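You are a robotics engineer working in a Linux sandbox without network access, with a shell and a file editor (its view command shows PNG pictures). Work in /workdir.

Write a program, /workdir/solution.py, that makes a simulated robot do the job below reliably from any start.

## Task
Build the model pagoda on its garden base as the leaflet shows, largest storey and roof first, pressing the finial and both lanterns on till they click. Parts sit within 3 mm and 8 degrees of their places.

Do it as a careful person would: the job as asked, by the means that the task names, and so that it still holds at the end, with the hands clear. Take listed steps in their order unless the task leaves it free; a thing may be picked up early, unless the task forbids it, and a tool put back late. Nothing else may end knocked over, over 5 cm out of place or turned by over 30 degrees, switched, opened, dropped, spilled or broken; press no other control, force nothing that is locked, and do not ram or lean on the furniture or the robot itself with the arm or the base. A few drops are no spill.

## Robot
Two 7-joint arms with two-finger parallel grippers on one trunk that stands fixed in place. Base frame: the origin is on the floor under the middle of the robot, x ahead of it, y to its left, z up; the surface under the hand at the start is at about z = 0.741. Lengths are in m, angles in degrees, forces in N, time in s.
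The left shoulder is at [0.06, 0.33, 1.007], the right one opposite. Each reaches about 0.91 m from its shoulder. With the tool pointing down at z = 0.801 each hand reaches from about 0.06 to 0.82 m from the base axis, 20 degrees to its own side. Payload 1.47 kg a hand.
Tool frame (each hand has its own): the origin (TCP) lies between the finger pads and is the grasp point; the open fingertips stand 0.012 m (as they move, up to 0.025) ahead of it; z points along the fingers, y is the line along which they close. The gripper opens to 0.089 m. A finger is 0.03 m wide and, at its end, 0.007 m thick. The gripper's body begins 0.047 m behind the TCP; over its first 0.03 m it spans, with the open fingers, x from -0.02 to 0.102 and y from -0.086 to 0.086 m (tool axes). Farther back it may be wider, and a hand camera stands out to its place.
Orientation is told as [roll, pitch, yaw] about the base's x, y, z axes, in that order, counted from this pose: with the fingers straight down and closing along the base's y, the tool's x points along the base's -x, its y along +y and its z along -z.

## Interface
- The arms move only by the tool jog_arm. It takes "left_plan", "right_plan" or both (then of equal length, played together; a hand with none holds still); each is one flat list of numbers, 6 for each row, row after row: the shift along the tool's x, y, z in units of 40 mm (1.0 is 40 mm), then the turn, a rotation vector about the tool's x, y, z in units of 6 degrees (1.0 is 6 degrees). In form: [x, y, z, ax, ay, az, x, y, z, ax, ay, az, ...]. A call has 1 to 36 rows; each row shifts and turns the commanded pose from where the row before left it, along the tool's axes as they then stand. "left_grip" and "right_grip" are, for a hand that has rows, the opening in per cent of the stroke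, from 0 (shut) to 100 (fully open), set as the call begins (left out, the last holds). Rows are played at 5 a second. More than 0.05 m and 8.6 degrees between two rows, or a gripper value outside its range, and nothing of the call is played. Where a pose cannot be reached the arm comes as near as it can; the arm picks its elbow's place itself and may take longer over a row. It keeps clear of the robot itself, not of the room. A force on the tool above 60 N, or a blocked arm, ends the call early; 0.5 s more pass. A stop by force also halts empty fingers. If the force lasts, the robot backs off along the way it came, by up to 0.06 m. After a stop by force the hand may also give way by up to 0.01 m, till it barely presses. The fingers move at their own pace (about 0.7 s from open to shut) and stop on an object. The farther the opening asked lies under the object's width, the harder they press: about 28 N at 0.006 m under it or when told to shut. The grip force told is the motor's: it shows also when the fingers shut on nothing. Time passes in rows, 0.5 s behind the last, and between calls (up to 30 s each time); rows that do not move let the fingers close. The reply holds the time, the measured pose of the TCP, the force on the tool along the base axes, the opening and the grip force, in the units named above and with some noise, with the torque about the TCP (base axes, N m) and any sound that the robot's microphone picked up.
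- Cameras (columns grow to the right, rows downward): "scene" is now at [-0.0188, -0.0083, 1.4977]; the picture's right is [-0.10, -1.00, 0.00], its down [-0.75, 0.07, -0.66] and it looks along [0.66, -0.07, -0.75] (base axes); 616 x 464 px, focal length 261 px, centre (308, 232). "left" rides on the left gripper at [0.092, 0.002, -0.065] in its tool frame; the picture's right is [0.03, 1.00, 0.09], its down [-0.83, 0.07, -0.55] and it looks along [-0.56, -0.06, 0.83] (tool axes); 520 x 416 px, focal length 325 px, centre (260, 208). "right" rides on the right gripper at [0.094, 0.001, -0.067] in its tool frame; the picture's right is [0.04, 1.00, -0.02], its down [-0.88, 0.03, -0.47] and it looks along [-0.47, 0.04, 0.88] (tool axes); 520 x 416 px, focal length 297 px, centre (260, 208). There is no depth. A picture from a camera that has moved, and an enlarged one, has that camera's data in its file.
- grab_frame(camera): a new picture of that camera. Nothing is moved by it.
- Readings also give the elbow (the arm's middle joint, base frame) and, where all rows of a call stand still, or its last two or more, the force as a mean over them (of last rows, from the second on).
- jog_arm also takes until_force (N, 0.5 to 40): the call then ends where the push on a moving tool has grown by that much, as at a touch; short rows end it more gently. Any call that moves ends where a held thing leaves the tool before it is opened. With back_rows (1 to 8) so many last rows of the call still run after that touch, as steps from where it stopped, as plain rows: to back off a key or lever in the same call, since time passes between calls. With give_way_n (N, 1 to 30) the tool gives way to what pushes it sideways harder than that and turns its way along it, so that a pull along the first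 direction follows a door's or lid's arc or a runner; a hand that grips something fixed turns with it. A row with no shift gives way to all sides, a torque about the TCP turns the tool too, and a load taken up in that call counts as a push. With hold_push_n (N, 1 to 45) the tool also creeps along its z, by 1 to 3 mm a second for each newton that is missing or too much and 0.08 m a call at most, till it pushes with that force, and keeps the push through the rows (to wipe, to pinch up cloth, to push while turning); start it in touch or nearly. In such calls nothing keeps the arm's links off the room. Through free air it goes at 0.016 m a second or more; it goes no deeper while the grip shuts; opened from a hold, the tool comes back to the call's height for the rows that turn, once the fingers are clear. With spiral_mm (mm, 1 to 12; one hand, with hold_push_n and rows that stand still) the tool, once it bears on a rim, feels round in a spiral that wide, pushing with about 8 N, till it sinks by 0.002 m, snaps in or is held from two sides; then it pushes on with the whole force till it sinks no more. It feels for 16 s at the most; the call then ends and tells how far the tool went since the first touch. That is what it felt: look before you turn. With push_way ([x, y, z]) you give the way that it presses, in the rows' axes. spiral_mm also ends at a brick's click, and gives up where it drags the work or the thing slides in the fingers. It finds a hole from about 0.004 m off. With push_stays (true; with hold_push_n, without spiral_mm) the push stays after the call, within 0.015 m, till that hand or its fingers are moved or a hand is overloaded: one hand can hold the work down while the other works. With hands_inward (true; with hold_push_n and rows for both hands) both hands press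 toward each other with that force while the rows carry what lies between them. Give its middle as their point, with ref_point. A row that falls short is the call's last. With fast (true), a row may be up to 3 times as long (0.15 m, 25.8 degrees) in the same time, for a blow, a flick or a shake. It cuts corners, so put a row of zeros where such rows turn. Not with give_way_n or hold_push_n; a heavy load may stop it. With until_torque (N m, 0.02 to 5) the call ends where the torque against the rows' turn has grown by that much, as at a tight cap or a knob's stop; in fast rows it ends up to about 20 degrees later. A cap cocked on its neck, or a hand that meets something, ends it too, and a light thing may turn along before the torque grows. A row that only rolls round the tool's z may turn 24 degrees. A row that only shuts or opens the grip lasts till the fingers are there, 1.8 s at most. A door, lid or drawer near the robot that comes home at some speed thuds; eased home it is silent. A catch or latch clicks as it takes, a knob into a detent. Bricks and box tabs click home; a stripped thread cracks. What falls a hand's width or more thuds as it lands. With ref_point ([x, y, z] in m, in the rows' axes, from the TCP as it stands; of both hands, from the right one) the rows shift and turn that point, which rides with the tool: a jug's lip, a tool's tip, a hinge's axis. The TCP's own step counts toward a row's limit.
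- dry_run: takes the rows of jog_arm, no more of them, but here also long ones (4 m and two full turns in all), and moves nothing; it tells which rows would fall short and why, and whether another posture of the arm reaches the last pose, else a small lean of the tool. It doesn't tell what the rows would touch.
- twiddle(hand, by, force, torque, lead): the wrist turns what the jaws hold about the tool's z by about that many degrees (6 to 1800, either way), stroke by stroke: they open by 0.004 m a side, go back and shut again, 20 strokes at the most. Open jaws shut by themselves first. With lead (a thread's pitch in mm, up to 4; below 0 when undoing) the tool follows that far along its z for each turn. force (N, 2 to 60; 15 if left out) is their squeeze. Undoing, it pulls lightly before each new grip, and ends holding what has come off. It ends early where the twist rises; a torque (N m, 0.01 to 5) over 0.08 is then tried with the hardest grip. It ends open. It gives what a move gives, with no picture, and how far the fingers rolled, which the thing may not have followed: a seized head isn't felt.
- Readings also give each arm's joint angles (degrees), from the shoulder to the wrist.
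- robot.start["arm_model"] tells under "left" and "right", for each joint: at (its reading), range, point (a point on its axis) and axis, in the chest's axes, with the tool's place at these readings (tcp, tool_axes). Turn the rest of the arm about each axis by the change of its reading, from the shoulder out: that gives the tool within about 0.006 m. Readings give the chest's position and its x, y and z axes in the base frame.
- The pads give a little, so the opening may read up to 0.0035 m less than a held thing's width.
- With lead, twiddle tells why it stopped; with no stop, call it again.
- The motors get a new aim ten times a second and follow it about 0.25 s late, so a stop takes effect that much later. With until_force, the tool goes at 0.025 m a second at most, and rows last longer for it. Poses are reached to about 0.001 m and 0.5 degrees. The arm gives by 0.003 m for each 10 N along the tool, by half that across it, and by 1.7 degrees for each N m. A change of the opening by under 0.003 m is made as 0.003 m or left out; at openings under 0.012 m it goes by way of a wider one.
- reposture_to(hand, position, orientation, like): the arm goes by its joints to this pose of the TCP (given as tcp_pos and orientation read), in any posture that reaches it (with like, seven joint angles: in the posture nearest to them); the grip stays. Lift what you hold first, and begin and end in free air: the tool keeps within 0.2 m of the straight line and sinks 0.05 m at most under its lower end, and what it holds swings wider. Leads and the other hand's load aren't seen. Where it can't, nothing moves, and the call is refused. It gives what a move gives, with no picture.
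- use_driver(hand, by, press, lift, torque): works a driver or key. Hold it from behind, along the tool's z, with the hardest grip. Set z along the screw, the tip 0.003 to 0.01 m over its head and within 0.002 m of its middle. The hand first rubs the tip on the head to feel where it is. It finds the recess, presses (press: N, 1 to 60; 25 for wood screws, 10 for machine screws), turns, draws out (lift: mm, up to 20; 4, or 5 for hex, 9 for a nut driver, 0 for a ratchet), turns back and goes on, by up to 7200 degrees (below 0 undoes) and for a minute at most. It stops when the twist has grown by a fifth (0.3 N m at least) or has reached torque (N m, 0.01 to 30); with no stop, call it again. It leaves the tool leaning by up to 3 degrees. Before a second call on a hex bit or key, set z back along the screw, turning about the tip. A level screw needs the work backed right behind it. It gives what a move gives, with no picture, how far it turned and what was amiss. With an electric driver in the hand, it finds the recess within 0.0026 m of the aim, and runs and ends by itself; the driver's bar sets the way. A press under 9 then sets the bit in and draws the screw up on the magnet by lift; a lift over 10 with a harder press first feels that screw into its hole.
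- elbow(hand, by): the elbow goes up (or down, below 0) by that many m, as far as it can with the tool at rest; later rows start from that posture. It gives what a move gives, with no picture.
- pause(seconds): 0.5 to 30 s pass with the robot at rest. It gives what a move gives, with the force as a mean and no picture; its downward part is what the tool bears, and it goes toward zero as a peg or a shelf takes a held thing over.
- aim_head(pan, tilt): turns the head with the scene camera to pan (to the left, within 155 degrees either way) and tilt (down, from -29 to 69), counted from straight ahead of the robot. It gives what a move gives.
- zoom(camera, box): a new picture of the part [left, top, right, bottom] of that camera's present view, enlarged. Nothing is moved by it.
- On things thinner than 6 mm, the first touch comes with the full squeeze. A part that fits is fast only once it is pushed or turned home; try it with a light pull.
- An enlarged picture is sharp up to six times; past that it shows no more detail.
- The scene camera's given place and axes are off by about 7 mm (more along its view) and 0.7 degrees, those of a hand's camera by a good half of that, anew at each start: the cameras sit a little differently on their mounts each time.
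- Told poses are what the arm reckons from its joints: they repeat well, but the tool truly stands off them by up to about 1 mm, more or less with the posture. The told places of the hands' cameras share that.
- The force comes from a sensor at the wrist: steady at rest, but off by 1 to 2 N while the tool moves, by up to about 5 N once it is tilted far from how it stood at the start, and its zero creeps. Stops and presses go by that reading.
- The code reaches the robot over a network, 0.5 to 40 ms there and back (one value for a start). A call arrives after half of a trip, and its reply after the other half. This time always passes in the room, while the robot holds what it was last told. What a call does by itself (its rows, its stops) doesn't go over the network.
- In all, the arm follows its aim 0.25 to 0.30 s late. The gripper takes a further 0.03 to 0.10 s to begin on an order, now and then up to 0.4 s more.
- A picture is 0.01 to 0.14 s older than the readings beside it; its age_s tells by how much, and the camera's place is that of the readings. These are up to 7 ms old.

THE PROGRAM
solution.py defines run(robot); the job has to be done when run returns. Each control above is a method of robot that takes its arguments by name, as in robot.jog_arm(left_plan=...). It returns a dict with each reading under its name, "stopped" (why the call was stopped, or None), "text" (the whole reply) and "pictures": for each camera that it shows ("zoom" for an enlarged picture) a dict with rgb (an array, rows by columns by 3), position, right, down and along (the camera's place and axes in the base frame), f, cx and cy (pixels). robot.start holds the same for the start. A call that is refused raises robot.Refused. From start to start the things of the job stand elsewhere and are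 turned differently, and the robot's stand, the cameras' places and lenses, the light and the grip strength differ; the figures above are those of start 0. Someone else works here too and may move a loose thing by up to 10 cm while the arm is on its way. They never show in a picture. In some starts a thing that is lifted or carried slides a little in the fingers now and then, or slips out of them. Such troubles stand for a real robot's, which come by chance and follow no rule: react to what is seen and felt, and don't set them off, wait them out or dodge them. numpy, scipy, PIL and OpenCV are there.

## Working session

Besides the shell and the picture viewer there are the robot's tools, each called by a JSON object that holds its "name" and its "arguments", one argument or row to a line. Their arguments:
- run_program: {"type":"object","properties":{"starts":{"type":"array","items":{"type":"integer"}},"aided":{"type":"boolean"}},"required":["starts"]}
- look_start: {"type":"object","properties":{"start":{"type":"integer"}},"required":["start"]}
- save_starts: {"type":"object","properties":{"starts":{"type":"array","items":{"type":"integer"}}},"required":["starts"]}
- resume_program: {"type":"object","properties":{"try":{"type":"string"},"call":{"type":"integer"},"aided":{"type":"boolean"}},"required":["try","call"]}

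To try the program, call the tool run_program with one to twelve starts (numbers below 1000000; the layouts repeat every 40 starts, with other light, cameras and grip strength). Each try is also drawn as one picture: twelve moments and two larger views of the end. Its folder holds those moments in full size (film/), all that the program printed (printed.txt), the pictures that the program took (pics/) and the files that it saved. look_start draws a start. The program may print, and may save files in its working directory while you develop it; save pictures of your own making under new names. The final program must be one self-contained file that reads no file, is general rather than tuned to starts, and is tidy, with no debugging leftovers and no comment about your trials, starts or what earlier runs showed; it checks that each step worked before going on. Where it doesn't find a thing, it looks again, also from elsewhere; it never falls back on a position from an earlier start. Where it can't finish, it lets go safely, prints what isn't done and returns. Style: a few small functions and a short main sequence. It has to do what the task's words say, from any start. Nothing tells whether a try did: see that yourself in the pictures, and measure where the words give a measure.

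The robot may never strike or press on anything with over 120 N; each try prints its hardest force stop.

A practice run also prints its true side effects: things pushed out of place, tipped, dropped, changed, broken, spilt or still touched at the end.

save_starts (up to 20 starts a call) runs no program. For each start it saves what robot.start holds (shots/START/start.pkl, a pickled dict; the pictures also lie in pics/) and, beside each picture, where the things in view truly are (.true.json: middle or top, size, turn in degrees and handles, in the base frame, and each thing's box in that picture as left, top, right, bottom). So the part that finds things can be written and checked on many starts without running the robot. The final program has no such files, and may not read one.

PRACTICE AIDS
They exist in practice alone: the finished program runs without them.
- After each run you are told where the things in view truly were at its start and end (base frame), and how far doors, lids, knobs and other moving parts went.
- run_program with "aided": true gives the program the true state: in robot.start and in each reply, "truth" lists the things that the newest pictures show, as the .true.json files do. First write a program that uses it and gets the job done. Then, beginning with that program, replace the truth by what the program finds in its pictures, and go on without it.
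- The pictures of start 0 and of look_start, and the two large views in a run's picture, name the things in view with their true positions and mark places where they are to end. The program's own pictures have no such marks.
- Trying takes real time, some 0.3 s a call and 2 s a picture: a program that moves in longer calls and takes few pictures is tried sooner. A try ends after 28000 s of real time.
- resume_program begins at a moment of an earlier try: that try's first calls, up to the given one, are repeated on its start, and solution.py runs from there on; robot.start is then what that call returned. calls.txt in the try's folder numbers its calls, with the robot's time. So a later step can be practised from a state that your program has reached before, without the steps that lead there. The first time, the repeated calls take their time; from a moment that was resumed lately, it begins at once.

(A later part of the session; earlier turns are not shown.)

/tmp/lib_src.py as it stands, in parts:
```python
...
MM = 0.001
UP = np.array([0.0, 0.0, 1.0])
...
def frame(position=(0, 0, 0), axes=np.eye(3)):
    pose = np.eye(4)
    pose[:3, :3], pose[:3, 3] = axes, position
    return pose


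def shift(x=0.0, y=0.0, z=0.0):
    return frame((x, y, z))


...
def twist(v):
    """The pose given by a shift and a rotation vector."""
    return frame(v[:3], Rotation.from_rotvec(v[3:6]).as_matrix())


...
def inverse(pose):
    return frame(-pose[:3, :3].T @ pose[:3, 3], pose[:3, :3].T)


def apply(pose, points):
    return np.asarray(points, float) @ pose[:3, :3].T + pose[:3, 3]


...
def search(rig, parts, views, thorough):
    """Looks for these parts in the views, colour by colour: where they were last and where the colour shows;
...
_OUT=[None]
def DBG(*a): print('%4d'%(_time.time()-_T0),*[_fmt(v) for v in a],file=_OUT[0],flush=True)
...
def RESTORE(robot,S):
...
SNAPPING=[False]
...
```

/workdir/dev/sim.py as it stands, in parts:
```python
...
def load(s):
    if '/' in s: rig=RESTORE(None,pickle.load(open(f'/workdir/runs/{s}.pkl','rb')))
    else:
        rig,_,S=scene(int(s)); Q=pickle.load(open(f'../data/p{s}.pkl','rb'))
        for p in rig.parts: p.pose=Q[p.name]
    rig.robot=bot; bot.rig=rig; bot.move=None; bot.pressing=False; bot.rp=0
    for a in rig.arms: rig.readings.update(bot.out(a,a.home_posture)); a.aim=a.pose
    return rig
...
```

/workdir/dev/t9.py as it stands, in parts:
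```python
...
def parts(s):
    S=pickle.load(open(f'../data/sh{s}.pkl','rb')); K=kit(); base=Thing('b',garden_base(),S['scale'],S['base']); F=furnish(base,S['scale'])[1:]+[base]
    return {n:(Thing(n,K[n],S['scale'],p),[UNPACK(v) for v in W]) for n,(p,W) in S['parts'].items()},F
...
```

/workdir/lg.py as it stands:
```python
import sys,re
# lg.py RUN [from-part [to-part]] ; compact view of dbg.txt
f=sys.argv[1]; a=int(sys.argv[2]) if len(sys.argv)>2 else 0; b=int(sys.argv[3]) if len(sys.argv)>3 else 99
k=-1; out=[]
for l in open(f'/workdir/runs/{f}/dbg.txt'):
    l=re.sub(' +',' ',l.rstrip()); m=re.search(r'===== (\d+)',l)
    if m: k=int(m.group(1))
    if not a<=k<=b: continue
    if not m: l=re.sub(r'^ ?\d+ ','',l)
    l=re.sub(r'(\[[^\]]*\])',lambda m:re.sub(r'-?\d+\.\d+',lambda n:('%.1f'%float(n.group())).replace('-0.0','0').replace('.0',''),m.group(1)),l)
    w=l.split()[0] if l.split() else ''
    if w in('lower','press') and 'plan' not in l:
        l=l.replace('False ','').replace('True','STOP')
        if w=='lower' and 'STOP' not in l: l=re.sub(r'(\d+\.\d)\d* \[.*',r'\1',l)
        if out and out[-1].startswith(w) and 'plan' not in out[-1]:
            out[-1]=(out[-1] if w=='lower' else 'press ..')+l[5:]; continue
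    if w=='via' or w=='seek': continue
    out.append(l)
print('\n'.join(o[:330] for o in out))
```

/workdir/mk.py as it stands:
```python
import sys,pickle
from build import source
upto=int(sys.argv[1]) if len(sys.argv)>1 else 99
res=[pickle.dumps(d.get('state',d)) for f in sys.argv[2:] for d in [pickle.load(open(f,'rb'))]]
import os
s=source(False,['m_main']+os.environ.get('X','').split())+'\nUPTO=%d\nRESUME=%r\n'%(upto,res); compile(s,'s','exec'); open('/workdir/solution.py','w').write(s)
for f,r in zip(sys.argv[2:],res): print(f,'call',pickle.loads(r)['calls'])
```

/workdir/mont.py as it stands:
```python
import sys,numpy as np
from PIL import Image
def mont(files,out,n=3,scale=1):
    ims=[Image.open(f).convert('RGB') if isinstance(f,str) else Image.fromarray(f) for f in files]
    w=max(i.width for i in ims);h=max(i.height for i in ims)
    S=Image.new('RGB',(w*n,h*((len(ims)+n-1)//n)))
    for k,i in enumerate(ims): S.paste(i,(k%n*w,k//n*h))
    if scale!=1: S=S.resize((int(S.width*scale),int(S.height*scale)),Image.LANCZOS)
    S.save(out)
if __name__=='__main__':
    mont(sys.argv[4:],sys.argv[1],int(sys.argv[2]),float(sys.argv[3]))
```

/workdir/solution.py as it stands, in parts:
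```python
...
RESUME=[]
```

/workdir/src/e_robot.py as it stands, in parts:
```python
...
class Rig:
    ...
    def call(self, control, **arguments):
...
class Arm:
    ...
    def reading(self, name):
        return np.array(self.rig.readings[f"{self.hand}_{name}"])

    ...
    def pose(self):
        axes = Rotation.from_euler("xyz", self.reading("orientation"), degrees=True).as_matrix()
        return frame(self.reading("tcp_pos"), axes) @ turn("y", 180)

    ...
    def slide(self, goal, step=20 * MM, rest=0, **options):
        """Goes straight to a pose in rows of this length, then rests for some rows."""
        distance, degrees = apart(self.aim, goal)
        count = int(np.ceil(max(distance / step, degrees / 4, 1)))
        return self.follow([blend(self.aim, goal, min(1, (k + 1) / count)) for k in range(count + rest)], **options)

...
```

```bash
cd /workdir && cat > dev/fin.py <<'E'
import glob,re,sys
for d in sorted(glob.glob('/workdir/runs/03[3-9]_*')+glob.glob('/workdir/runs/04*')):
    try: L=open(d+'/dbg.txt').read().split('\n')
    except: continue
    i=[k for k,l in enumerate(L) if '===== 16' in l]
    if not i: continue
    L=L[i[0]:]
    plan=[re.sub(r'.*press plan ','',l) for l in L if 'press plan' in l]
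    pr=[]; how=''
    for l in L:
        if '  press [' in l: pr.append(re.sub(r'.*press ','',l))
        if 'snap' in l: how='snap'; break
        if 'does not click' in l: how='FAIL'; break
    w=[re.search(r'off (\[.*?\])',l).group(1) for l in L if ' watch' in l]
    w2=[]
    for l in L:
        if 'press plan' in l: break
        if ' watch' in l: w2.append(re.search(r'off (\[.*?\])',l).group(1))
    print(d[-11:],how,len(pr),plan[:1],pr[-1:] , w2[-1:])
E
python3 dev/fin.py | cut -c1-200
```

```text
033_start15 snap 4 ['1 [15 0 0] 0.091'] ['[-0.20 -0.10 5.10] [0.10 0.10 1.80]'] ['[-0.41 -0.17 3.66 -0.10 -0.25 -0.07]']
033_start17 snap 12 ['0 [330 90 0] 0.325'] ['[0.40 0.00 6.80] [0.60 -0.30 15.70]'] ['[0.16 -0.16 3.55 0.37 -0.16 -0.02]']
033_start19 snap 6 ['0 [330 90 0] 0.294'] ['[0.40 0.40 4.00] [0.00 -0.50 6.20]'] ['[-0.24 0.14 3.80 -0.12 -0.24 0.19]']
033_start21 snap 5 ['1 [30 90 0] 0.309'] ['[0.10 0.10 4.30] [-0.30 0.30 3.90]'] ['[0.03 -0.13 3.75 0.27 0.25 0.02]']
033_start22 snap 13 ['1 [30 90 0] 0.312'] ['[0.20 0.40 4.10] [-0.60 0.00 21.60]'] ['[-0.21 -0.22 3.83 -0.12 0.15 0.06]']
033_start24 snap 17 ['1 [30 90 0] 0.310'] ['[-0.10 0.30 3.80] [0.00 -0.10 30.10]'] ['[-0.72 0.00 3.46 0.10 -0.27 0.05]']
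036_start14 snap 23 ['0 [330 90 0] 0.304'] ['[-0.20 0.30 7.80] [-0.10 -0.10 34.00]'] ['[-0.00 0.04 1.82 -0.27 -0.32 0.17]']
036_start16 snap 13 ['0 [330 90 0] 0.295'] ['[0.10 -0.10 5.60] [-0.10 0.00 16.50]'] ['[-0.26 0.51 1.47 0.31 0.22 -0.05]']
036_start20 snap 4 ['1 [30 0 0] 0.041'] ['[-0.10 -0.10 4.20] [-0.30 0.10 2.80]'] ['[0.12 -0.18 1.87 0.33 0.05 0.07]']
036_start25 snap 4 ['0 [315 90 0] 0.317'] ['[-0.20 -0.60 3.70] [-0.30 -0.10 2.50]'] ['[0.10 0.08 1.68 -0.25 0.08 -0.17]']
036_start26 snap 11 ['1 [15 90 0] 0.309'] ['[-0.20 0.00 4.60] [-0.20 0.50 16.40]'] ['[0.22 0.06 1.74 -0.00 -0.25 -0.09]']
036_start27 snap 13 ['0 [330 0 0] 0.092'] ['[0.50 -0.10 5.50] [0.10 -0.20 23.20]'] ['[0.14 -0.13 1.91 -0.16 -0.13 0.19]']
036_start28 snap 6 ['0 [330 90 0] 0.315'] ['[-0.30 -0.20 2.50] [0.20 0.00 8.00]'] ['[-0.79 0.23 -0.01 0.70 0.10 -0.08]']
036_start30 snap 7 ['1 [30 90 0] 0.330'] ['[-0.30 -0.20 5.10] [-0.20 0.30 9.60]'] ['[0.27 0.06 1.55 -0.16 0.03 -0.15]']
036_start32 snap 17 ['1 [30 0 0] 0.142'] ['[0.50 -0.80 3.20] [0.40 0.10 34.30]'] ['[0.26 0.20 1.82 0.14 0.33 -0.17]']
036_start35 snap 6 ['0 [330 90 0] 0.307'] ['[0.00 0.00 4.80] [-0.40 -0.20 6.10]'] ['[0.22 -0.12 1.51 -0.02 -0.22 0.06]']
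038_start10 snap 8 ['0 [330 90 0] 0.289'] ['[-0.10 -0.40 4.70] [-0.10 -0.10 11.50]'] ['[-0.60 0.19 1.49 0.23 -0.20 -0.15]']
038_start11 snap 16 ['0 [330 90 0] 0.375'] ['[-0.20 0.50 2.40] [0.30 0.10 33.30]'] ['[-0.41 0.21 1.58 -0.32 -0.34 -0.06]']
038_start13 snap 7 ['1 [15 0 0] 0.197'] ['[0.30 -0.10 6.00] [0.10 0.00 7.80]'] ['[-0.10 0.25 1.96 0.04 0.11 -0.09]']
/038_start3 snap 6 ['1 [45 90 0] 0.306'] ['[-0.60 -0.20 3.60] [-0.20 -0.50 7.20]'] ['[-0.01 -0.23 1.52 0.04 -0.07 -0.01]']
038_start36 snap 8 ['1 [30 90 0] 0.297'] ['[-0.10 -0.20 6.10] [0.20 -0.10 9.40]'] ['[0.37 -0.33 1.58 -0.28 0.00 -0.07]']
038_start37 snap 30 ['0 [330 90 0] 0.294'] ['[0.50 0.00 6.30] [-0.60 0.20 15.80]'] ['[0.21 -0.38 1.82 -0.26 -0.19 -0.10]']
038_start39 snap 4 ['0 [330 90 0] 0.343'] ['[-0.20 0.90 4.30] [0.30 -0.20 2.70]'] ['[0.22 -0.45 1.46 0.21 0.11 -0.09]']
/038_start6 snap 9 ['1 [15 0 0] 0.081'] ['[-0.50 0.10 4.50] [0.20 -0.10 13.70]'] ['[-0.05 -0.24 1.81 -0.12 -0.12 -0.13]']
/038_start8 snap 2 ['0 [330 90 0] 0.300'] ['[-0.20 0.00 0.90] [0.30 0.10 1.80]'] ['[0.30 -0.14 1.43 -0.10 0.46 0.06]']
/038_start9 snap 20 ['0 [330 90 0] 0.338'] ['[0.50 -0.20 5.40] [0.20 0.00 34.70]'] ['[-0.17 -0.36 1.74 -0.03 0.09 -0.03]']
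/039_start0 snap 11 ['0 [330 90 0] 0.336'] ['[0.00 0.00 4.80] [-0.30 0.00 15.90]'] ['[0.24 0.93 1.79 -0.28 0.12 0.12]']
/039_start1 snap 17 ['1 [30 90 0] 0.335'] ['[0.20 -0.10 2.30] [-0.20 0.10 34.50]'] ['[-0.42 -0.41 1.63 -0.15 0.19 -0.30]']
039_start12 snap 4 ['0 [330 90 0] 0.319'] ['[-0.20 -0.70 3.30] [-0.10 -0.10 3.80]'] ['[-0.81 1.40 0.72 0.29 0.24 0.02]']
/039_start2 FAIL 30 ['1 [30 90 0] 0.297'] ['[-0.80 -0.40 5.50] [-0.10 0.00 14.20]'] ['[0.04 0.12 1.79 0.13 0.02 0.02]']
039_start29 snap 21 ['1 [30 90 0] 0.325'] ['[0.00 -0.20 6.10] [0.40 0.00 34.60]'] ['[0.73 0.16 1.35 -0.23 -0.15 -0.15]']
039_start31  0 [] [] ['[0.85 1.81 -6.47 -5.25 13.38 0.67]']
039_start33 snap 11 ['1 [30 90 0] 0.316'] ['[0.40 0.40 5.80] [0.00 0.30 16.20]'] ['[0.04 -0.59 1.83 -0.09 -0.01 0.02]']
039_start38 snap 17 ['1 [30 90 0] 0.346'] ['[-0.60 -0.40 7.60] [0.30 0.20 29.30]'] ['[-0.01 0.15 1.73 -0.33 -0.06 -0.00]']
/039_start4 snap 5 ['0 [330 90 0] 0.297'] ['[0.60 0.00 3.90] [-0.10 0.10 5.00]'] ['[-0.54 0.32 1.79 -0.05 -0.14 -0.05]']
/039_start5 snap 8 ['1 [30 90 0] 0.320'] ['[-0.10 -0.10 5.00] [0.00 -0.20 9.80]'] ['[-0.32 -0.48 1.47 0.03 0.06 0.12]']
```

```bash
cd /workdir && sed -n 1075,1104p runs/039_start2/calls.txt | cut -c1-200; python3 lg.py 039_start2 0 15 | grep -E "TROUBLE|mishap|thud|~~" | cut -c1-150; cat dev/lib.py | head -80; ls dev; cat build.py
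```

```text
1075 1348.0 s zoom
1076 1348.0 s grab_frame
1077 1348.0 s zoom
1078 1351.8 s jog_arm
1079 1353.0 s jog_arm
1080 1355.3 s jog_arm
1081 1355.3 s grab_frame
1082 1355.4 s zoom
1083 1355.4 s grab_frame
1084 1355.4 s zoom
1085 1358.5 s reposture_to
1086 1359.5 s reposture_to
1087 1361.8 s reposture_to
1088 1364.0 s reposture_to
1089 1365.1 s jog_arm
1090 1366.8 s reposture_to
1091 1369.6 s reposture_to
1092 1370.8 s reposture_to
1093 1371.7 s reposture_to
1094 1373.4 s reposture_to
1095 1374.5 s reposture_to
1096 1375.5 s reposture_to
1097 1376.5 s pause
1098 1376.5 s grab_frame
1099 1376.6 s zoom
1100 1380.0 s jog_arm
1101 1380.7 s jog_arm
1102 1381.5 s jog_arm
1103 1382.2 s jog_arm
1104 1383.0 s jog_arm
~~ 912 jog_arm pagoda storey [-2. -1. 0.] pagoda storey [-2. -2. 0.] 2
~~ 913 jog_arm pagoda storey [1. 2. 0.] 1
~~ 916 jog_arm pagoda storey [2. 0. 0.] 1
~~ 917 jog_arm pagoda roof [ 1. 2. -1.] 1
import sys,json,pickle,glob,time
sys.path.insert(0,'/workdir')
from mont import mont
from build import source
open('/tmp/lib_src.py','w').write(source())
exec(compile(source(),'/tmp/lib_src.py','exec'))
np.set_printoptions(precision=3,suppress=True,linewidth=170)
def picture(f):
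    d=json.load(open(f.replace('.png','.json'))); d['rgb']=cv2.imread(f)[...,::-1].copy(); return d
def pview(f,corr=np.eye(4),white=150.):
    p=picture(f); return View(p['rgb'],camera_pose(p)@corr,p['f'],np.array([p['cx'],p['cy']])-.5,np.ones(3)*white,np.zeros((0,4,3)))
def draw(view,things,k=1,others=(),col=(0,255,255),count=1200,img=None):
    img=cv2.resize(view.rgb,None,fx=k,fy=k,interpolation=cv2.INTER_CUBIC if k>=1 else cv2.INTER_AREA) if img is None else img
    for t in things:
        if t.pose is None: continue
        p,_=outline(view,t,covers_of(view,t,others),count)
        for u,v in (view.project(apply(t.pose,p))+.5)*k-.5: img[int(round(v)),int(round(u))]=col
    return img
class Fake:
    class Refused(Exception): pass
    def __init__(s,n): s.start=pickle.load(open(f'/workdir/shots/{n%40}/start.pkl','rb'))
def set_arm(arm,pose,width=None):
    q,ok=arm.kinematics.solve([pose]); R=arm.rig.readings; h=arm.hand
    R[h+'_tcp_pos']=pose[:3,3]; R[h+'_orientation']=Rotation.from_matrix((pose@turn('y',180))[:3,:3]).as_euler('xyz',degrees=True); R[h+'_joint angles']=q[0]
    if width is not None: R[h+'_width']=width
def snap(f):
    f=glob.glob('/workdir/runs/'+f+'*.pkl')[0]; D=pickle.load(open(f,'rb')); return RESTORE(None,D['state']),[UNPACK(v) for v in D['views']]
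def six(T): return untwist(T)*np.repeat([1000,57.3],3)
all7.sh
c1.py
dbg.py
e1.py
e2.py
e3.py
e4.py
env.py
f1.py
f2.py
f3.py
f4.py
f5.py
fin.py
h1.py
h2.py
h3.py
h4.py
h5.py
h6.py
h7.py
h8.py
hard.py
k1.py
l1.py
l2.py
l3.py
l4.py
lib.py
m_exp.py
m_main.py
m_shapes.py
m_survey.py
mv.py
mv2.py
r2.py
refine.py
s2.sh
shape.py
show.py
sim.py
slides.py
slips.py
t1.py
t10.py
t11.py
t2.py
t3.py
t4.py
t5.py
t6.py
t7.py
t8.py
t9.py
u1.py
u2.py
u3.py
u4.py
u5.py
v1.py
w1.py
w2.py
w3.py
w4.py
w5.py
why.py
why2.py
why3.py
x1.py
x2.py
x3.py
x4.py
xlib.py
y1.py
y10.py
y2.py
y3.py
y4.py
y5.py
y6.py
y7.py
y8.py
y9.py
z1.py
z2.py
z3.py
import sys,glob,re
def source(final=False,extra=()):
    parts=[open(f).read().strip('\n') for f in sorted(glob.glob('/workdir/src/*.py'))]
    s='\n\n\n'.join(parts)+'\n'
    if final: return re.sub(r'^ *(DBG|SNAP|MARK)\(.*\n','',s,flags=re.M)
    return s+'\n\n'+'\n'.join(open('/workdir/dev/'+f+'.py').read() for f in ('dbg',*extra))
if __name__=='__main__':
    a=sys.argv[1:]
    s=source(a==['final'],[] if a==['final'] else a); compile(s,'solution.py','exec'); open('/workdir/solution.py','w').write(s); print(s.count('\n'),'lines')
```

```bash
cd /workdir && python3 -c "
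import pickle
T=pickle.load(open('runs/039_start2/endtruth.pkl','rb'))
for t in T: print(t)
T=pickle.load(open('runs/039_start4/endtruth.pkl','rb'))
for t in T:
    if 'spire' in t['name'] or 'pillar' in t['name']: print(t)
" | cut -c1-330
```

```text
{'name': 'pagoda roof', 'centre': [0.687, 0.101, 0.818], 'size': [0.102, 0.102, 0.021], 'yaw': 96.0, 'tilt': 0, 'foot_top_z': [0.808, 0.828]}
{'name': 'pagoda roof', 'centre': [0.687, 0.101, 0.856], 'size': [0.094, 0.094, 0.021], 'yaw': 96.0, 'tilt': 0, 'foot_top_z': [0.846, 0.867]}
{'name': 'pagoda roof', 'centre': [0.687, 0.101, 0.894], 'size': [0.087, 0.087, 0.021], 'yaw': -84.0, 'tilt': 0, 'foot_top_z': [0.884, 0.905]}
{'name': 'pagoda roof', 'centre': [0.687, 0.101, 0.933], 'size': [0.079, 0.079, 0.021], 'yaw': 6.0, 'tilt': 0, 'foot_top_z': [0.922, 0.943]}
{'name': 'pagoda roof', 'centre': [0.687, 0.101, 0.971], 'size': [0.071, 0.071, 0.021], 'yaw': -84.0, 'tilt': 0, 'foot_top_z': [0.96, 0.981]}
{'name': 'ringed spire', 'centre': [0.688, 0.102, 1.004], 'size': [0.018, 0.018, 0.039], 'yaw': -26.0, 'tilt': 0, 'foot_top_z': [0.984, 1.023]}
{'name': 'stone stair', 'centre': [0.638, 0.096, 0.766], 'size': [0.03, 0.022, 0.014], 'yaw': -84.0, 'tilt': 0, 'foot_top_z': [0.759, 0.772]}
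{'name': 'spire finial', 'centre': [0.688, 0.101, 1.04], 'size': [0.014, 0.014, 0.025], 'yaw': -97.0, 'tilt': 0, 'foot_top_z': [1.027, 1.052]}
{'name': 'stone lantern', 'centre': [0.598, 0.141, 0.782], 'size': [0.021, 0.021, 0.038], 'yaw': -119.0, 'tilt': 0, 'foot_top_z': [0.763, 0.801]}
{'name': 'stone lantern', 'centre': [0.609, 0.043, 0.782], 'size': [0.021, 0.021, 0.038], 'yaw': 134.0, 'tilt': 0, 'foot_top_z': [0.763, 0.801]}
{'name': 'washers drawer', 'centre': [0.718, -0.604, 1.084], 'handles': [[0.71, -0.535, 1.1]], 'moves': 'slides', 'axis': [-0.11, 0.99, 0.0], 'now': 0.0, 'shut_open': [0.0, 0.095]}
{'name': 'cells drawer', 'centre': [0.718, -0.604, 1.143], 'handles': [[0.71, -0.535, 1.159]], 'moves': 'slides', 'axis': [-0.11, 0.99, 0.0], 'now': 0.0, 'shut_open': [0.0, 0.095]}
{'name': 'spares drawer', 'centre': [0.718, -0.604, 1.025], 'handles': [[0.71, -0.535, 1.041]], 'moves': 'slides', 'axis': [-0.11, 0.99, 0.0], 'now': 0.0, 'shut_open': [0.0, 0.095]}
{'name': 'spire block', 'centre': [0.684, -0.008, 0.972], 'size': [0.023, 0.023, 0.012], 'yaw': -89.0, 'tilt': 0, 'foot_top_z': [0.966, 0.978]}
{'name': 'ringed spire', 'centre': [0.685, -0.008, 0.997], 'size': [0.017, 0.017, 0.038], 'yaw': -9.0, 'tilt': 0, 'foot_top_z': [0.978, 1.016]}
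{'name': 'spire finial', 'centre': [0.685, -0.008, 1.031], 'size': [0.013, 0.013, 0.024], 'yaw': -142.0, 'tilt': 0, 'foot_top_z': [1.019, 1.043]}
```

```bash
cd /workdir && cat > dev/fin2.py <<'E'
import glob,pickle,numpy as np,re
for d in sorted(glob.glob('/workdir/runs/03[3-9]_*')+glob.glob('/workdir/runs/04*')):
    try: T=pickle.load(open(d+'/endtruth.pkl','rb'))
    except: continue
    g={t['name']:t for t in T}
    if 'spire finial' not in g or 'ringed spire' not in g: continue
    L=open(d+'/dbg.txt').read()
    if '===== 16' not in L: continue
    m=re.search(r'gripped ([\d.]+)',L[L.index('===== 16'):]); s=float(m.group(1))/13.4
    def foot(t,h):
        lo,hi=np.array(t['foot_top_z'])*1000; c=t['centre'][2]*1000
        return max(lo-.5,hi-.5-h,c-.5-h/2),min(lo+.5,hi+.5-h,c+.5-h/2)
    a=np.array(foot(g['ringed spire'],38.4*s))+38.4*s; b=foot(g['spire finial'],24*s)
    print(d[-11:],'%.3f'%s,'gap %.1f..%.1f'%(b[0]-a[1],b[1]-a[0]),g['spire finial']['tilt'])
E
python3 dev/fin2.py; cat dev/dbg.py | head -70
```

```text
033_start15 0.994 gap 2.1..3.8 0
033_start17 1.012 gap 2.1..3.3 0
033_start19 1.008 gap 2.5..3.0 0
033_start21 1.019 gap 2.0..2.6 0
033_start22 1.028 gap 2.5..3.3 0
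033_start24 0.963 gap 2.0..2.9 0
036_start14 0.997 gap 2.1..3.7 0
036_start16 1.002 gap 1.8..3.0 0
036_start20 0.971 gap 2.7..3.3 0
036_start25 1.780 gap 2.0..-47.1 0
036_start26 1.014 gap 2.2..2.8 0
036_start27 1.022 gap 2.5..3.1 0
036_start28 1.024 gap 2.4..3.1 0
036_start30 0.968 gap 2.0..2.8 0
036_start32 1.001 gap 2.0..3.5 0
036_start35 1.802 gap 1.0..-48.4 0
038_start10 0.996 gap 1.1..2.7 0
038_start11 1.799 gap 1.0..-48.3 0
038_start13 0.975 gap 2.3..2.9 0
/038_start3 1.030 gap 1.8..2.6 0
038_start36 1.012 gap 2.2..3.3 0
038_start37 1.035 gap 2.4..3.6 0
038_start39 1.037 gap 2.2..2.7 0
/038_start6 0.979 gap 1.9..3.0 0
/038_start8 1.001 gap 2.0..3.5 1
/038_start9 1.866 gap 1.0..-50.5 0
/039_start0 0.998 gap 2.0..2.7 0
/039_start1 0.974 gap 2.2..3.0 1
039_start12 1.874 gap 1.0..-50.9 0
/039_start2 1.028 gap 3.7..4.3 0
039_start29 0.966 gap 4.7..3.0 0
039_start33 1.791 gap 2.0..-47.7 0
039_start38 0.984 gap 2.2..3.2 0
/039_start4 1.871 gap 2.0..-50.8 0
/039_start5 0.980 gap 1.9..3.0 0
import time as _time, pickle as _pickle, os as _os
def _fmt(a):
    if isinstance(a,np.ndarray) and a.shape==(4,4):
        return '<%.1f %.1f %.1f y%.1f t%.1f>'%(*(a[:3,3]*1000),bearing(a[:3,0]),angle(a[:3,2],UP))
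    if isinstance(a,(float,np.floating)): return '%.3f'%a
    if isinstance(a,(list,tuple,np.ndarray)):
        if isinstance(a,np.ndarray) and a.ndim==0: return '%.4f'%a
        return '['+' '.join(('%.2f'%v if isinstance(v,(float,np.floating)) else _fmt(v)) for v in a)+']'
    return str(a)
_T0=_time.time()
_OUT=[None]
def DBG(*a): print('%4d'%(_time.time()-_T0),*[_fmt(v) for v in a],file=_OUT[0],flush=True)
def PACK(v): return dict(jpg=cv2.imencode('.png',v.rgb)[1],pose=v.pose,f=v.f,centre=v.centre,white=v.white,covers=v.covers)
def UNPACK(d): return View(cv2.imdecode(d['jpg'],1),d['pose'],d['f'],d['centre'],d['white'],d['covers'])
def SAVE(n,o): _pickle.dump(o,open(n+'.pkl','wb'))
LASTMARK=[None]
def MARK(*a): LASTMARK[0]=a

_N=[0,0]
def OVERLAY(view,things,others,k=1,count=500,col=(0,255,255)):
    img=cv2.resize(view.rgb,None,fx=k,fy=k,interpolation=cv2.INTER_CUBIC)
    for t in things:
        if t.pose is None: continue
        p,_=outline(view,t,covers_of(view,t,others),count)
        for u,v in (view.project(apply(t.pose,p))+.5)*k-.5: img[int(round(v)),int(round(u))]=col
    return img
def STATE(rig):
    return dict(calls=_N[1],snaps=_N[0],readings={k:v for k,v in rig.readings.items() if k not in('pictures','truth')},first={c.name:{**c.first,'rgb':np.shape(c.first['rgb'])} for c in [rig.head]+[a.camera for a in rig.arms]},
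      cams=[(c.correction,c.green,c.grey_by_green) for c in [rig.head]+[a.camera for a in rig.arms]],arms=[(a.mount,a.aim) for a in rig.arms],scale=rig.base.mm/MM,poses=[t.pose for t in rig.things],built=[rig.parts.index(p) for p in rig.built])
def RESTORE(robot,S):
    class R: start={**S['readings'],'pictures':{n:{**p,'rgb':np.zeros(p['rgb'],np.uint8)} for n,p in S['first'].items()}}
    rig=Rig(R); rig.robot=robot; _N[:]=S['snaps'],S['calls']
    for c,v in zip([rig.head]+[a.camera for a in rig.arms],S['cams']): c.correction,c.green,c.grey_by_green=v
    for a,v in zip(rig.arms,S['arms']): a.mount,a.aim=v
    furnish(rig,S['poses'][3],S['scale'])
    for t,p in zip(rig.things,S['poses']): t.pose=p
    rig.built=[rig.parts[k] for k in S['built']]
    return rig
SNAPPING=[False]
def SNAP(name,views,things,rig):
    if not SNAPPING[0]: return
    _N[0]+=1; n='s%03d_%s_%s'%(_N[0],name,things[-1].name.replace(' ',''))
    cv2.imwrite(n+'.jpg',np.hstack([OVERLAY(v,things,rig.things) for v in views])[...,::-1],[1,96])
    SAVE(n,dict(state=STATE(rig),views=[dict(PACK(v),jpg=cv2.imencode('.jpg',v.rgb,[1,97])[1]) for v in views]))
```

```bash
cd /workdir && ls runs/039_start2/*finial*.pkl | head -8; cat > dev/p1.py <<'E'
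def TRU(rig,names=('spire finial','ringed spire','pillar')):
    return ' '.join('%s %s t%s'%(t['name'][-6:],np.round(np.array(t['centre'])*1000),t.get('tilt')) for t in rig.readings.get('truth') or [] if any(n in t['name'] for n in names))
def held_rig(robot,k=1):
    _OUT[0]=open('dbg.txt','w'); SNAPPING[0]=True
    rig=RESTORE(robot,_pickle.loads(RESUME[0])); arm=rig.arms[k]; part=rig.parts[-1]
    arm.load,arm.hold=part,inverse(arm.pose)@part.pose
    rig.readings.update(robot.start); arm.aim=arm.pose
    return rig,arm,part
def run(robot):
    rig,arm,part=held_rig(robot)
    rig.call('grab_frame',camera='left')
    rest=arm.reading('contact_force'); z0=arm.pose[:3,3]
    for k in range(30):
        arm.slide(shift(z=-0.7*MM)@arm.aim)
        f=arm.reading('contact_force')-rest
        DBG(k,(arm.pose[:3,3]-z0)*1000,f,arm.width*1000,TRU(rig))
        if rig.clicked or f[2]>20: break
    rig.call('aim_head',pan=150,tilt=0)
E
for f in $(ls runs/039_start2/*watch_finial.pkl | head -4); do python3 -c "
import pickle;print('$f',pickle.load(open('$f','rb'))['state']['calls'])"; done
```

```text
runs/039_start2/s001_survey_finial.pkl
runs/039_start2/s089_inspect_finial.pkl
runs/039_start2/s090_hover_finial.pkl
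runs/039_start2/s091_watch_finial.pkl
runs/039_start2/s092_watch_finial.pkl
runs/039_start2/s093_watch_finial.pkl
runs/039_start2/s094_watch_finial.pkl
runs/039_start2/s095_hover_finial.pkl
runs/039_start2/s091_watch_finial.pkl 1066
runs/039_start2/s092_watch_finial.pkl 1072
runs/039_start2/s093_watch_finial.pkl 1078
runs/039_start2/s094_watch_finial.pkl 1085
```

```bash
cd /workdir && X=p1 python3 mk.py 99 runs/039_start2/s093_watch_finial.pkl
```

```text
runs/039_start2/s093_watch_finial.pkl call 1078
```

{"name": "resume_program", "arguments": {
  "try": "039_start2",
  "call": 1078,
  "aided": true
}}

```text
start 2: the program ran to its end; ended at 1377 s after 32 calls; force stops 0; side effects: pg jewel is still touched; picture: runs/040_start2/film.png
truly, at the start (base frame, m): pagoda storey middle [0.591, -0.101, 0.769], turned -170.0 degrees; pagoda roof middle [0.661, 0.378, 0.759], turned 97.0 degrees; pagoda storey middle [0.6, -0.268, 0.765], turned -175.0 degrees; pagoda roof middle [0.526, 0.426, 0.759], turned 146.0 degrees; pagoda storey middle [0.601, -0.016, 0.765], turned 8.0 degrees; pagoda roof middle [0.685, 0.245, 0.759], turned -86.0 degrees; pagoda storey middle [0.619, -0.191, 0.765], turned -75.0 degrees; pagoda roof middle [0.552, 0.282, 0.759], turned 11.0 degrees; pagoda storey middle [0.678, -0.029, 0.765], turned 161.0 degrees; pagoda roof middle [0.683, 0.533, 0.759], turned 86.0 degrees; heart pillar middle [0.766, -0.291, 0.884], turned -29.0 degrees; spire block middle [0.656, -0.108, 0.755], turned -131.0 degrees; ringed spire middle [0.763, -0.23, 0.769], turned -52.0 degrees; stone stair middle [0.675, -0.167, 0.756], turned -26.0 degrees; spire finial middle [0.802, -0.368, 0.748], turned 88.0 degrees; stone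 lantern middle [0.77, -0.111, 0.759], turned -44.0 degrees
truly, at the end (base frame, m): pagoda roof middle [0.687, 0.101, 0.818], turned 96.0 degrees; pagoda roof middle [0.687, 0.101, 0.856], turned 96.0 degrees; pagoda roof middle [0.687, 0.101, 0.895], turned -84.0 degrees; pagoda roof middle [0.688, 0.101, 0.933], turned 6.0 degrees; pagoda storey middle [0.688, 0.101, 0.95], turned -175.0 degrees; pagoda roof middle [0.688, 0.101, 0.971], turned -84.0 degrees; heart pillar middle [0.688, 0.101, 0.898], turned 16.0 degrees; spire block middle [0.688, 0.101, 0.978], turned -85.0 degrees; ringed spire middle [0.689, 0.101, 1.004], turned -26.0 degrees; stone stair middle [0.638, 0.096, 0.766], turned -84.0 degrees; spire finial middle [0.689, 0.1, 1.039], turned -106.0 degrees; garden base middle [0.665, 0.099, 0.764], turned -84.0 degrees; green craft board middle [0.645, 0.097, 0.76], turned -84.0 degrees; calculator minus button middle [0.813, 0.225, 0.757], slid to -0.0 (shut 0.0, open 0.002); shop receipt middle [0.857, 0.135, 0.742], its own corners [[0.793, 0.154, 0.741], [0.803, 0.095, 0.741], [0.921, 0.116, 0.741], [0.911, 0.175, 0.742]], 100% lying open; calculator times button middle [0.838, 0.228, 0.757], slid to -0.0 (shut 0.0, open 0.002)
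truly, parts that move: calculator minus button slides from 0 (shut) to 2 (open) mm: -0 at the start, -0 to -0 on the way, -0 at the end; calculator times button slides from 0 (shut) to 2 (open) mm: -0 at the start, -0 to -0 on the way, -0 at the end
```

```bash
cd /workdir; cat runs/040_start2/dbg.txt | cut -c1-220; grep -o '"spire finial[^}]*}' -r start0/pics/*.true.json shots/0/pics/*.true.json 2>/dev/null | head -3
```

```text
1409 0 [0.10 -0.10 -0.10] [0.00 -0.40 1.10] 13.600 pillar [687. 101. 898.] t0  spire [ 688.  102. 1004.] t0 finial [ 688.  101. 1040.] t4
1413 1 [0.00 -0.10 -0.20] [0.20 -0.30 2.60] 13.600 pillar [687. 101. 898.] t0  spire [ 688.  102. 1004.] t0 finial [ 688.  101. 1040.] t4
1416 2 [-0.10 -0.20 -0.20] [0.00 -0.30 2.60] 13.600 pillar [687. 101. 898.] t0  spire [ 688.  102. 1004.] t0 finial [ 688.  101. 1040.] t4
1420 3 [0.10 -0.20 -0.20] [0.10 -0.20 3.50] 13.600 pillar [687. 101. 898.] t0  spire [ 688.  102. 1004.] t0 finial [ 688.  101. 1040.] t4
1424 4 [-0.50 -0.40 -0.30] [0.30 -0.30 4.30] 13.600 pillar [687. 101. 898.] t0  spire [ 688.  101. 1004.] t0 finial [ 688.  100. 1040.] t4
1429 5 [-0.20 -0.40 -0.30] [0.00 -0.20 4.50] 13.600 pillar [687. 101. 898.] t0  spire [ 688.  102. 1004.] t0 finial [ 688.  100. 1040.] t4
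1434 6 [0.10 -0.50 -0.40] [0.10 -0.30 5.20] 13.600 pillar [687. 101. 898.] t0  spire [ 688.  102. 1004.] t0 finial [ 688.  100. 1040.] t4
1439 7 [-0.20 -0.50 -0.70] [0.10 -0.40 6.20] 13.600 pillar [687. 101. 898.] t0  spire [ 688.  101. 1004.] t0 finial [ 688.  100. 1040.] t4
1444 8 [-0.20 -0.50 -0.70] [0.20 -0.10 6.20] 13.600 pillar [687. 101. 898.] t0  spire [ 688.  101. 1004.] t0 finial [ 688.  100. 1040.] t4
1448 9 [0.20 -0.60 -0.80] [-0.10 -0.10 7.20] 13.600 pillar [687. 101. 898.] t0  spire [ 688.  101. 1004.] t0 finial [ 688.  100. 1040.] t4
1453 10 [-0.20 -0.60 -0.80] [-0.10 -0.10 7.80] 13.600 pillar [687. 101. 898.] t0  spire [ 688.  101. 1004.] t0 finial [ 688.  100. 1040.] t4
1457 11 [-0.20 -0.60 -0.80] [0.10 -0.20 7.80] 13.600 pillar [687. 101. 898.] t0  spire [ 688.  101. 1004.] t0 finial [ 688.  100. 1040.] t4
1462 12 [0.40 -0.90 -0.50] [-0.20 -0.10 8.90] 13.600 pillar [687. 101. 898.] t1  spire [ 689.  101. 1004.] t0 finial [ 689.  100. 1040.] t4
1466 13 [0.30 -0.90 -0.60] [-0.20 -0.20 9.70] 13.600 pillar [687. 101. 898.] t0  spire [ 688.  101. 1004.] t0 finial [ 689.  100. 1039.] t4
1471 14 [0.30 -1.00 -0.60] [-0.10 -0.10 9.70] 13.600 pillar [687. 101. 898.] t0  spire [ 688.  101. 1004.] t0 finial [ 689.  100. 1039.] t4
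1476 15 [0.30 -1.00 -0.70] [-0.20 -0.40 10.50] 13.600 pillar [687. 101. 898.] t1  spire [ 688.  101. 1004.] t0 finial [ 689.  100. 1039.] t4
1480 16 [0.50 -1.00 -0.80] [-0.10 -0.10 11.40] 13.600 pillar [688. 101. 898.] t1  spire [ 689.  101. 1004.] t0 finial [ 689.  100. 1039.] t4
1485 17 [0.50 -1.00 -0.80] [-0.10 -0.30 11.30] 13.600 pillar [688. 101. 898.] t1  spire [ 689.  101. 1004.] t0 finial [ 689.  100. 1039.] t4
1489 18 [0.10 -1.00 -0.80] [-0.10 -0.20 12.10] 13.600 pillar [687. 101. 898.] t0  spire [ 688.  101. 1004.] t0 finial [ 688.  100. 1039.] t4
1493 19 [0.60 -1.00 -0.90] [-0.10 -0.20 13.00] 13.600 pillar [688. 101. 898.] t1  spire [ 689.  101. 1004.] t0 finial [ 689.  100. 1039.] t4
1497 20 [0.60 -1.00 -0.90] [-0.20 -0.20 13.10] 13.600 pillar [688. 101. 898.] t1  spire [ 689.  101. 1004.] t0 finial [ 689.  100. 1039.] t4
1502 21 [0.20 -1.10 -1.00] [-0.10 -0.30 14.10] 13.600 pillar [687. 101. 898.] t1  spire [ 688.  101. 1004.] t0 finial [ 689.  100. 1039.] t4
1507 22 [0.80 -1.00 -1.00] [0.00 -0.40 14.90] 13.600 pillar [688. 101. 898.] t1  spire [ 689.  101. 1004.] t0 finial [ 689.  100. 1039.] t4
1510 23 [0.70 -0.80 -1.40] [-0.10 -0.40 15.60] 13.600 pillar [688. 101. 898.] t1  spire [ 689.  101. 1004.] t0 finial [ 689.  100. 1039.] t4
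1514 24 [0.60 -0.80 -1.40] [0.00 -0.60 15.80] 13.600 pillar [688. 101. 898.] t1  spire [ 689.  101. 1004.] t0 finial [ 689.  100. 1039.] t4
1518 25 [0.60 -1.40 -1.50] [0.00 -0.30 16.80] 13.600 pillar [688. 101. 898.] t1  spire [ 689.  101. 1004.] t0 finial [ 689.  100. 1039.] t4
1522 26 [0.50 -1.10 -1.50] [0.10 -0.20 16.90] 13.600 pillar [687. 101. 898.] t1  spire [ 689.  101. 1004.] t0 finial [ 689.  100. 1039.] t4
1525 27 [0.50 -0.90 -1.60] [0.10 -0.40 17.70] 13.600 pillar [688. 101. 898.] t1  spire [ 689.  101. 1004.] t0 finial [ 689.  100. 1039.] t4
1530 28 [0.50 -1.20 -1.60] [0.10 -0.40 18.50] 13.600 pillar [687. 101. 898.] t1  spire [ 689.  101. 1004.] t0 finial [ 689.  100. 1039.] t5
1535 29 [0.50 -0.90 -1.60] [0.10 -0.50 18.70] 13.600 pillar [688. 101. 898.] t1  spire [ 689.  101. 1004.] t0 finial [ 689.  100. 1039.] t5
shots/0/pics/000_left.true.json:"spire finial", "centre": [0.664, -0.566, 0.747], "size": [0.013, 0.013, 0.024], "yaw": 87.0, "tilt": 92, "foot_top_z": [0.739, 0.755]}
shots/0/pics/000_right.true.json:"spire finial", "centre": [0.664, -0.566, 0.747], "size": [0.013, 0.013, 0.024], "yaw": 87.0, "tilt": 92, "foot_top_z": [0.739, 0.755], "box": [153, 269, 166, 285]}
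shots/0/pics/000_scene.true.json:"spire finial", "centre": [0.664, -0.566, 0.747], "size": [0.013, 0.013, 0.024], "yaw": 87.0, "tilt": 92, "foot_top_z": [0.739, 0.755]}
```

```bash
cd /workdir && python3 - <<'E'
s=open('dev/p1.py').read()
s=s[:s.index('def run')]+'''def run(robot):
    rig,arm,part=held_rig(robot)
    old=RESTORE(None,_pickle.loads(RESUME[1])); hold=inverse(old.arms[1].pose)@old.parts[-1].pose
    rig.call('grab_frame',camera='left')
    rest=arm.reading('contact_force'); z0=arm.pose[:3,3]; p0=arm.pose
    axis=(arm.pose@hold)[:3,2]; foot=apply(part.pose,(0,0,3*MM)); w=np.cross(axis,UP); DBG('lean',w*57.3)
    def log(k):
        f=arm.reading('contact_force')-rest
        DBG(k,(arm.pose[:3,3]-z0)*1000,f,arm.width*1000,TRU(rig)); return f
    for k in range(4):
        arm.slide(frame(foot)@twist(np.r_[0,0,0,w/4])@frame(-foot)@arm.aim); log('turn')
    for k in range(20):
        arm.slide(shift(z=-1.5*MM)@arm.aim)
        if log(k)[2]>25 or rig.clicked: break
    rig.call('aim_head',pan=150,tilt=0)
'''
open('dev/p1.py','w').write(s)
E
X=p1 python3 mk.py 99 runs/039_start2/s093_watch_finial.pkl runs/039_start2/s091_watch_finial.pkl
```

```text
runs/039_start2/s093_watch_finial.pkl call 1078
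runs/039_start2/s091_watch_finial.pkl call 1066
```

{"name": "resume_program", "arguments": {
  "try": "039_start2",
  "call": 1078,
  "aided": true
}}

```text
start 2: the program ran to its end; ended at 1372 s after 26 calls; force stops 0; side effects: pg rings is still touched; pg jewel is still touched; picture: runs/041_start2/film.png
truly, at the start (base frame, m): pagoda storey middle [0.591, -0.101, 0.769], turned -170.0 degrees; pagoda roof middle [0.661, 0.378, 0.759], turned 97.0 degrees; pagoda storey middle [0.6, -0.268, 0.765], turned -175.0 degrees; pagoda roof middle [0.526, 0.426, 0.759], turned 146.0 degrees; pagoda storey middle [0.601, -0.016, 0.765], turned 8.0 degrees; pagoda roof middle [0.685, 0.245, 0.759], turned -86.0 degrees; pagoda storey middle [0.619, -0.191, 0.765], turned -75.0 degrees; pagoda roof middle [0.552, 0.282, 0.759], turned 11.0 degrees; pagoda storey middle [0.678, -0.029, 0.765], turned 161.0 degrees; pagoda roof middle [0.683, 0.533, 0.759], turned 86.0 degrees; heart pillar middle [0.766, -0.291, 0.884], turned -29.0 degrees; spire block middle [0.656, -0.108, 0.755], turned -131.0 degrees; ringed spire middle [0.763, -0.23, 0.769], turned -52.0 degrees; stone stair middle [0.675, -0.167, 0.756], turned -26.0 degrees; spire finial middle [0.802, -0.368, 0.748], turned 88.0 degrees; stone lantern middle [0.77, -0.111, 0.759], turned -44.0 degrees
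truly, at the end (base frame, m): pagoda roof middle [0.687, 0.101, 0.818], turned 96.0 degrees; pagoda roof middle [0.687, 0.101, 0.856], turned 96.0 degrees; pagoda roof middle [0.687, 0.101, 0.894], turned -84.0 degrees; pagoda roof middle [0.688, 0.101, 0.933], turned 6.0 degrees; pagoda storey middle [0.688, 0.102, 0.95], turned -174.0 degrees; pagoda roof middle [0.688, 0.102, 0.971], turned -84.0 degrees; heart pillar middle [0.688, 0.102, 0.898], turned 15.0 degrees; spire block middle [0.688, 0.102, 0.978], turned -85.0 degrees; ringed spire middle [0.689, 0.102, 1.004], turned -26.0 degrees; stone stair middle [0.638, 0.096, 0.766], turned -84.0 degrees; spire finial middle [0.689, 0.102, 1.039], turned -93.0 degrees; garden base middle [0.665, 0.099, 0.764], turned -84.0 degrees; green craft board middle [0.645, 0.097, 0.76], turned -84.0 degrees; calculator minus button middle [0.813, 0.225, 0.757], slid to -0.0 (shut 0.0, open 0.002); shop receipt middle [0.857, 0.135, 0.742], its own corners [[0.793, 0.154, 0.741], [0.803, 0.095, 0.741], [0.921, 0.116, 0.741], [0.911, 0.175, 0.742]], 100% lying open; calculator times button middle [0.838, 0.228, 0.757], slid to -0.0 (shut 0.0, open 0.002)
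truly, parts that move: calculator minus button slides from 0 (shut) to 2 (open) mm: -0 at the start, -0 to -0 on the way, -0 at the end; calculator times button slides from 0 (shut) to 2 (open) mm: -0 at the start, -0 to -0 on the way, -0 at the end
```

```bash
cd /workdir; cat runs/041_start2/dbg.txt | cut -c1-220
```

```text
   9 lean [-3.36 -0.49 0.00]
  14 turn [0.20 -0.30 0.30] [-0.10 -0.30 -0.30] 13.600 pillar [687. 101. 898.] t0  spire [ 688.  101. 1004.] t0 finial [ 689.  101. 1040.] t3
  19 turn [-0.20 0.20 0.50] [0.00 -0.10 -0.30] 13.600 pillar [687. 101. 898.] t0  spire [ 688.  101. 1004.] t0 finial [ 688.  101. 1040.] t2
  24 turn [0.00 0.00 0.70] [-0.10 -0.10 -0.30] 13.600 pillar [687. 101. 898.] t0  spire [ 688.  101. 1004.] t0 finial [ 688.  101. 1040.] t1
  28 turn [-0.70 -0.50 1.00] [0.30 0.00 -0.40] 13.600 pillar [687. 101. 898.] t0  spire [ 688.  101. 1004.] t0 finial [ 688.  101. 1040.] t1
  32 0 [-0.30 -0.40 0.90] [0.00 -0.20 1.00] 13.600 pillar [687. 101. 898.] t0  spire [ 688.  101. 1004.] t0 finial [ 688.  101. 1040.] t1
  37 1 [-0.30 -0.50 0.80] [-0.10 -0.30 3.00] 13.600 pillar [687. 101. 898.] t0  spire [ 688.  101. 1004.] t0 finial [ 688.  101. 1040.] t1
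  42 2 [-0.20 -0.40 0.70] [0.10 -0.30 4.00] 13.600 pillar [687. 101. 898.] t0  spire [ 688.  101. 1004.] t0 finial [ 688.  101. 1040.] t1
  46 3 [0.00 0.00 0.60] [0.00 -0.40 5.70] 13.600 pillar [687. 101. 898.] t0  spire [ 688.  101. 1004.] t0 finial [ 688.  101. 1039.] t1
  51 4 [0.20 0.30 0.50] [0.00 -0.30 6.60] 13.600 pillar [687. 101. 898.] t0  spire [ 688.  101. 1004.] t0 finial [ 688.  101. 1039.] t1
  55 5 [-0.20 0.20 0.40] [0.00 -0.20 8.50] 13.600 pillar [687. 101. 898.] t0  spire [ 688.  101. 1004.] t0 finial [ 688.  101. 1039.] t1
  59 6 [0.10 0.00 0.40] [0.00 -0.10 9.50] 13.600 pillar [687. 101. 898.] t0  spire [ 688.  101. 1004.] t0 finial [ 688.  101. 1039.] t1
  64 7 [-0.30 0.80 0.20] [-0.20 -0.20 11.30] 13.600 pillar [687. 102. 898.] t0  spire [ 688.  101. 1004.] t0 finial [ 688.  102. 1039.] t2
  68 8 [-0.50 0.60 0.10] [0.10 -0.10 12.20] 13.600 pillar [687. 102. 898.] t0  spire [ 688.  101. 1004.] t0 finial [ 688.  101. 1039.] t2
  72 9 [0.00 0.60 0.00] [0.00 -0.30 13.90] 13.600 pillar [687. 102. 898.] t0  spire [ 688.  101. 1004.] t0 finial [ 688.  101. 1039.] t2
  76 10 [-0.40 0.60 -0.10] [-0.20 -0.40 14.80] 13.600 pillar [687. 102. 898.] t0  spire [ 688.  101. 1004.] t0 finial [ 688.  101. 1039.] t2
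  80 11 [0.40 0.60 0.00] [-0.20 -0.40 15.60] 13.600 pillar [688. 102. 898.] t1  spire [ 689.  101. 1004.] t0 finial [ 689.  102. 1039.] t2
  84 12 [0.60 0.70 -0.10] [-0.20 -0.20 17.30] 13.600 pillar [688. 102. 898.] t1  spire [ 689.  101. 1004.] t0 finial [ 689.  102. 1039.] t2
  87 13 [0.00 -0.20 -0.40] [0.00 -0.30 18.20] 13.600 pillar [687. 101. 898.] t0  spire [ 688.  101. 1004.] t0 finial [ 688.  101. 1039.] t2
  91 14 [0.70 0.10 -0.30] [0.00 -0.20 19.80] 13.600 pillar [688. 101. 898.] t1  spire [ 689.  101. 1004.] t0 finial [ 689.  101. 1039.] t2
  94 15 [0.50 0.10 -0.40] [0.00 -0.30 20.80] 13.600 pillar [688. 101. 898.] t1  spire [ 689.  101. 1004.] t0 finial [ 689.  101. 1039.] t2
  98 16 [1.40 0.00 -0.50] [0.10 -0.20 21.50] 13.600 pillar [688. 101. 898.] t1  spire [ 689.  101. 1004.] t0 finial [ 690.  101. 1039.] t2
 102    ~~ 1089 jog_arm pagoda roof [2. 0. 0.] ringed spire [2. 1. 0.] 2
 102 17 [1.70 0.00 -0.70] [0.20 -0.20 23.00] 13.600 pillar [688. 101. 898.] t1  spire [ 690.  102. 1004.] t1 finial [ 690.  101. 1039.] t1
 105 18 [1.10 0.20 -0.80] [0.10 0.00 24.10] 13.600 pillar [688. 101. 898.] t1  spire [ 689.  101. 1004.] t0 finial [ 690.  101. 1039.] t1
 109 19 [0.20 -0.60 -7.00] [-1.00 -1.10 19.80] 13.600 pillar [688. 102. 898.] t1  spire [ 689.  102. 1004.] t0 finial [ 689.  102. 1040.] t1
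```

```bash
cd /workdir && cat > dev/fin3.py <<'E'
import glob,re,sys,numpy as np,cv2
tiles=[]
for d in sorted(glob.glob('/workdir/runs/03[3-9]_*')):
    try: L=open(d+'/dbg.txt').read().split('\n')
    except: continue
    if not any('===== 16' in l for l in L): continue
    img=np.full((170,200,3),255,np.uint8); k=-1; pts=[]; done=set()
    for f in (10,20,30): cv2.line(img,(0,160-4*f),(200,160-4*f),(220,220,220))
    for x in range(0,10): cv2.line(img,(10+20*x,0),(10+20*x,170),(235,235,235))
    for l in L:
        m=re.search(r'===== (\d+)',l)
        if m: k=int(m.group(1)); pts=[]
        if '  press [' in l and k not in done:
            v=[float(x) for x in re.findall(r'-?\d+\.\d+',l)]; p=(int(10+20*v[2]),int(160-4*v[5])); col={0:(0,150,0),1:(200,0,0)}.get(k,(0,0,255))
            if pts: cv2.line(img,pts[-1],p,col)
            cv2.circle(img,p,2,col,-1); pts.append(p)
        if 'does not click' in l: done.add(k)
    cv2.putText(img,d.split('/')[-1],(2,12),0,.4,(0,0,0)); tiles.append(img)
while len(tiles)%6: tiles.append(tiles[0]*0)
cv2.imwrite('/workdir/pics/m.png',np.vstack([np.hstack(tiles[k:k+6]) for k in range(0,len(tiles),6)]))
E
python3 dev/fin3.py
```

```text
(no output)
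```

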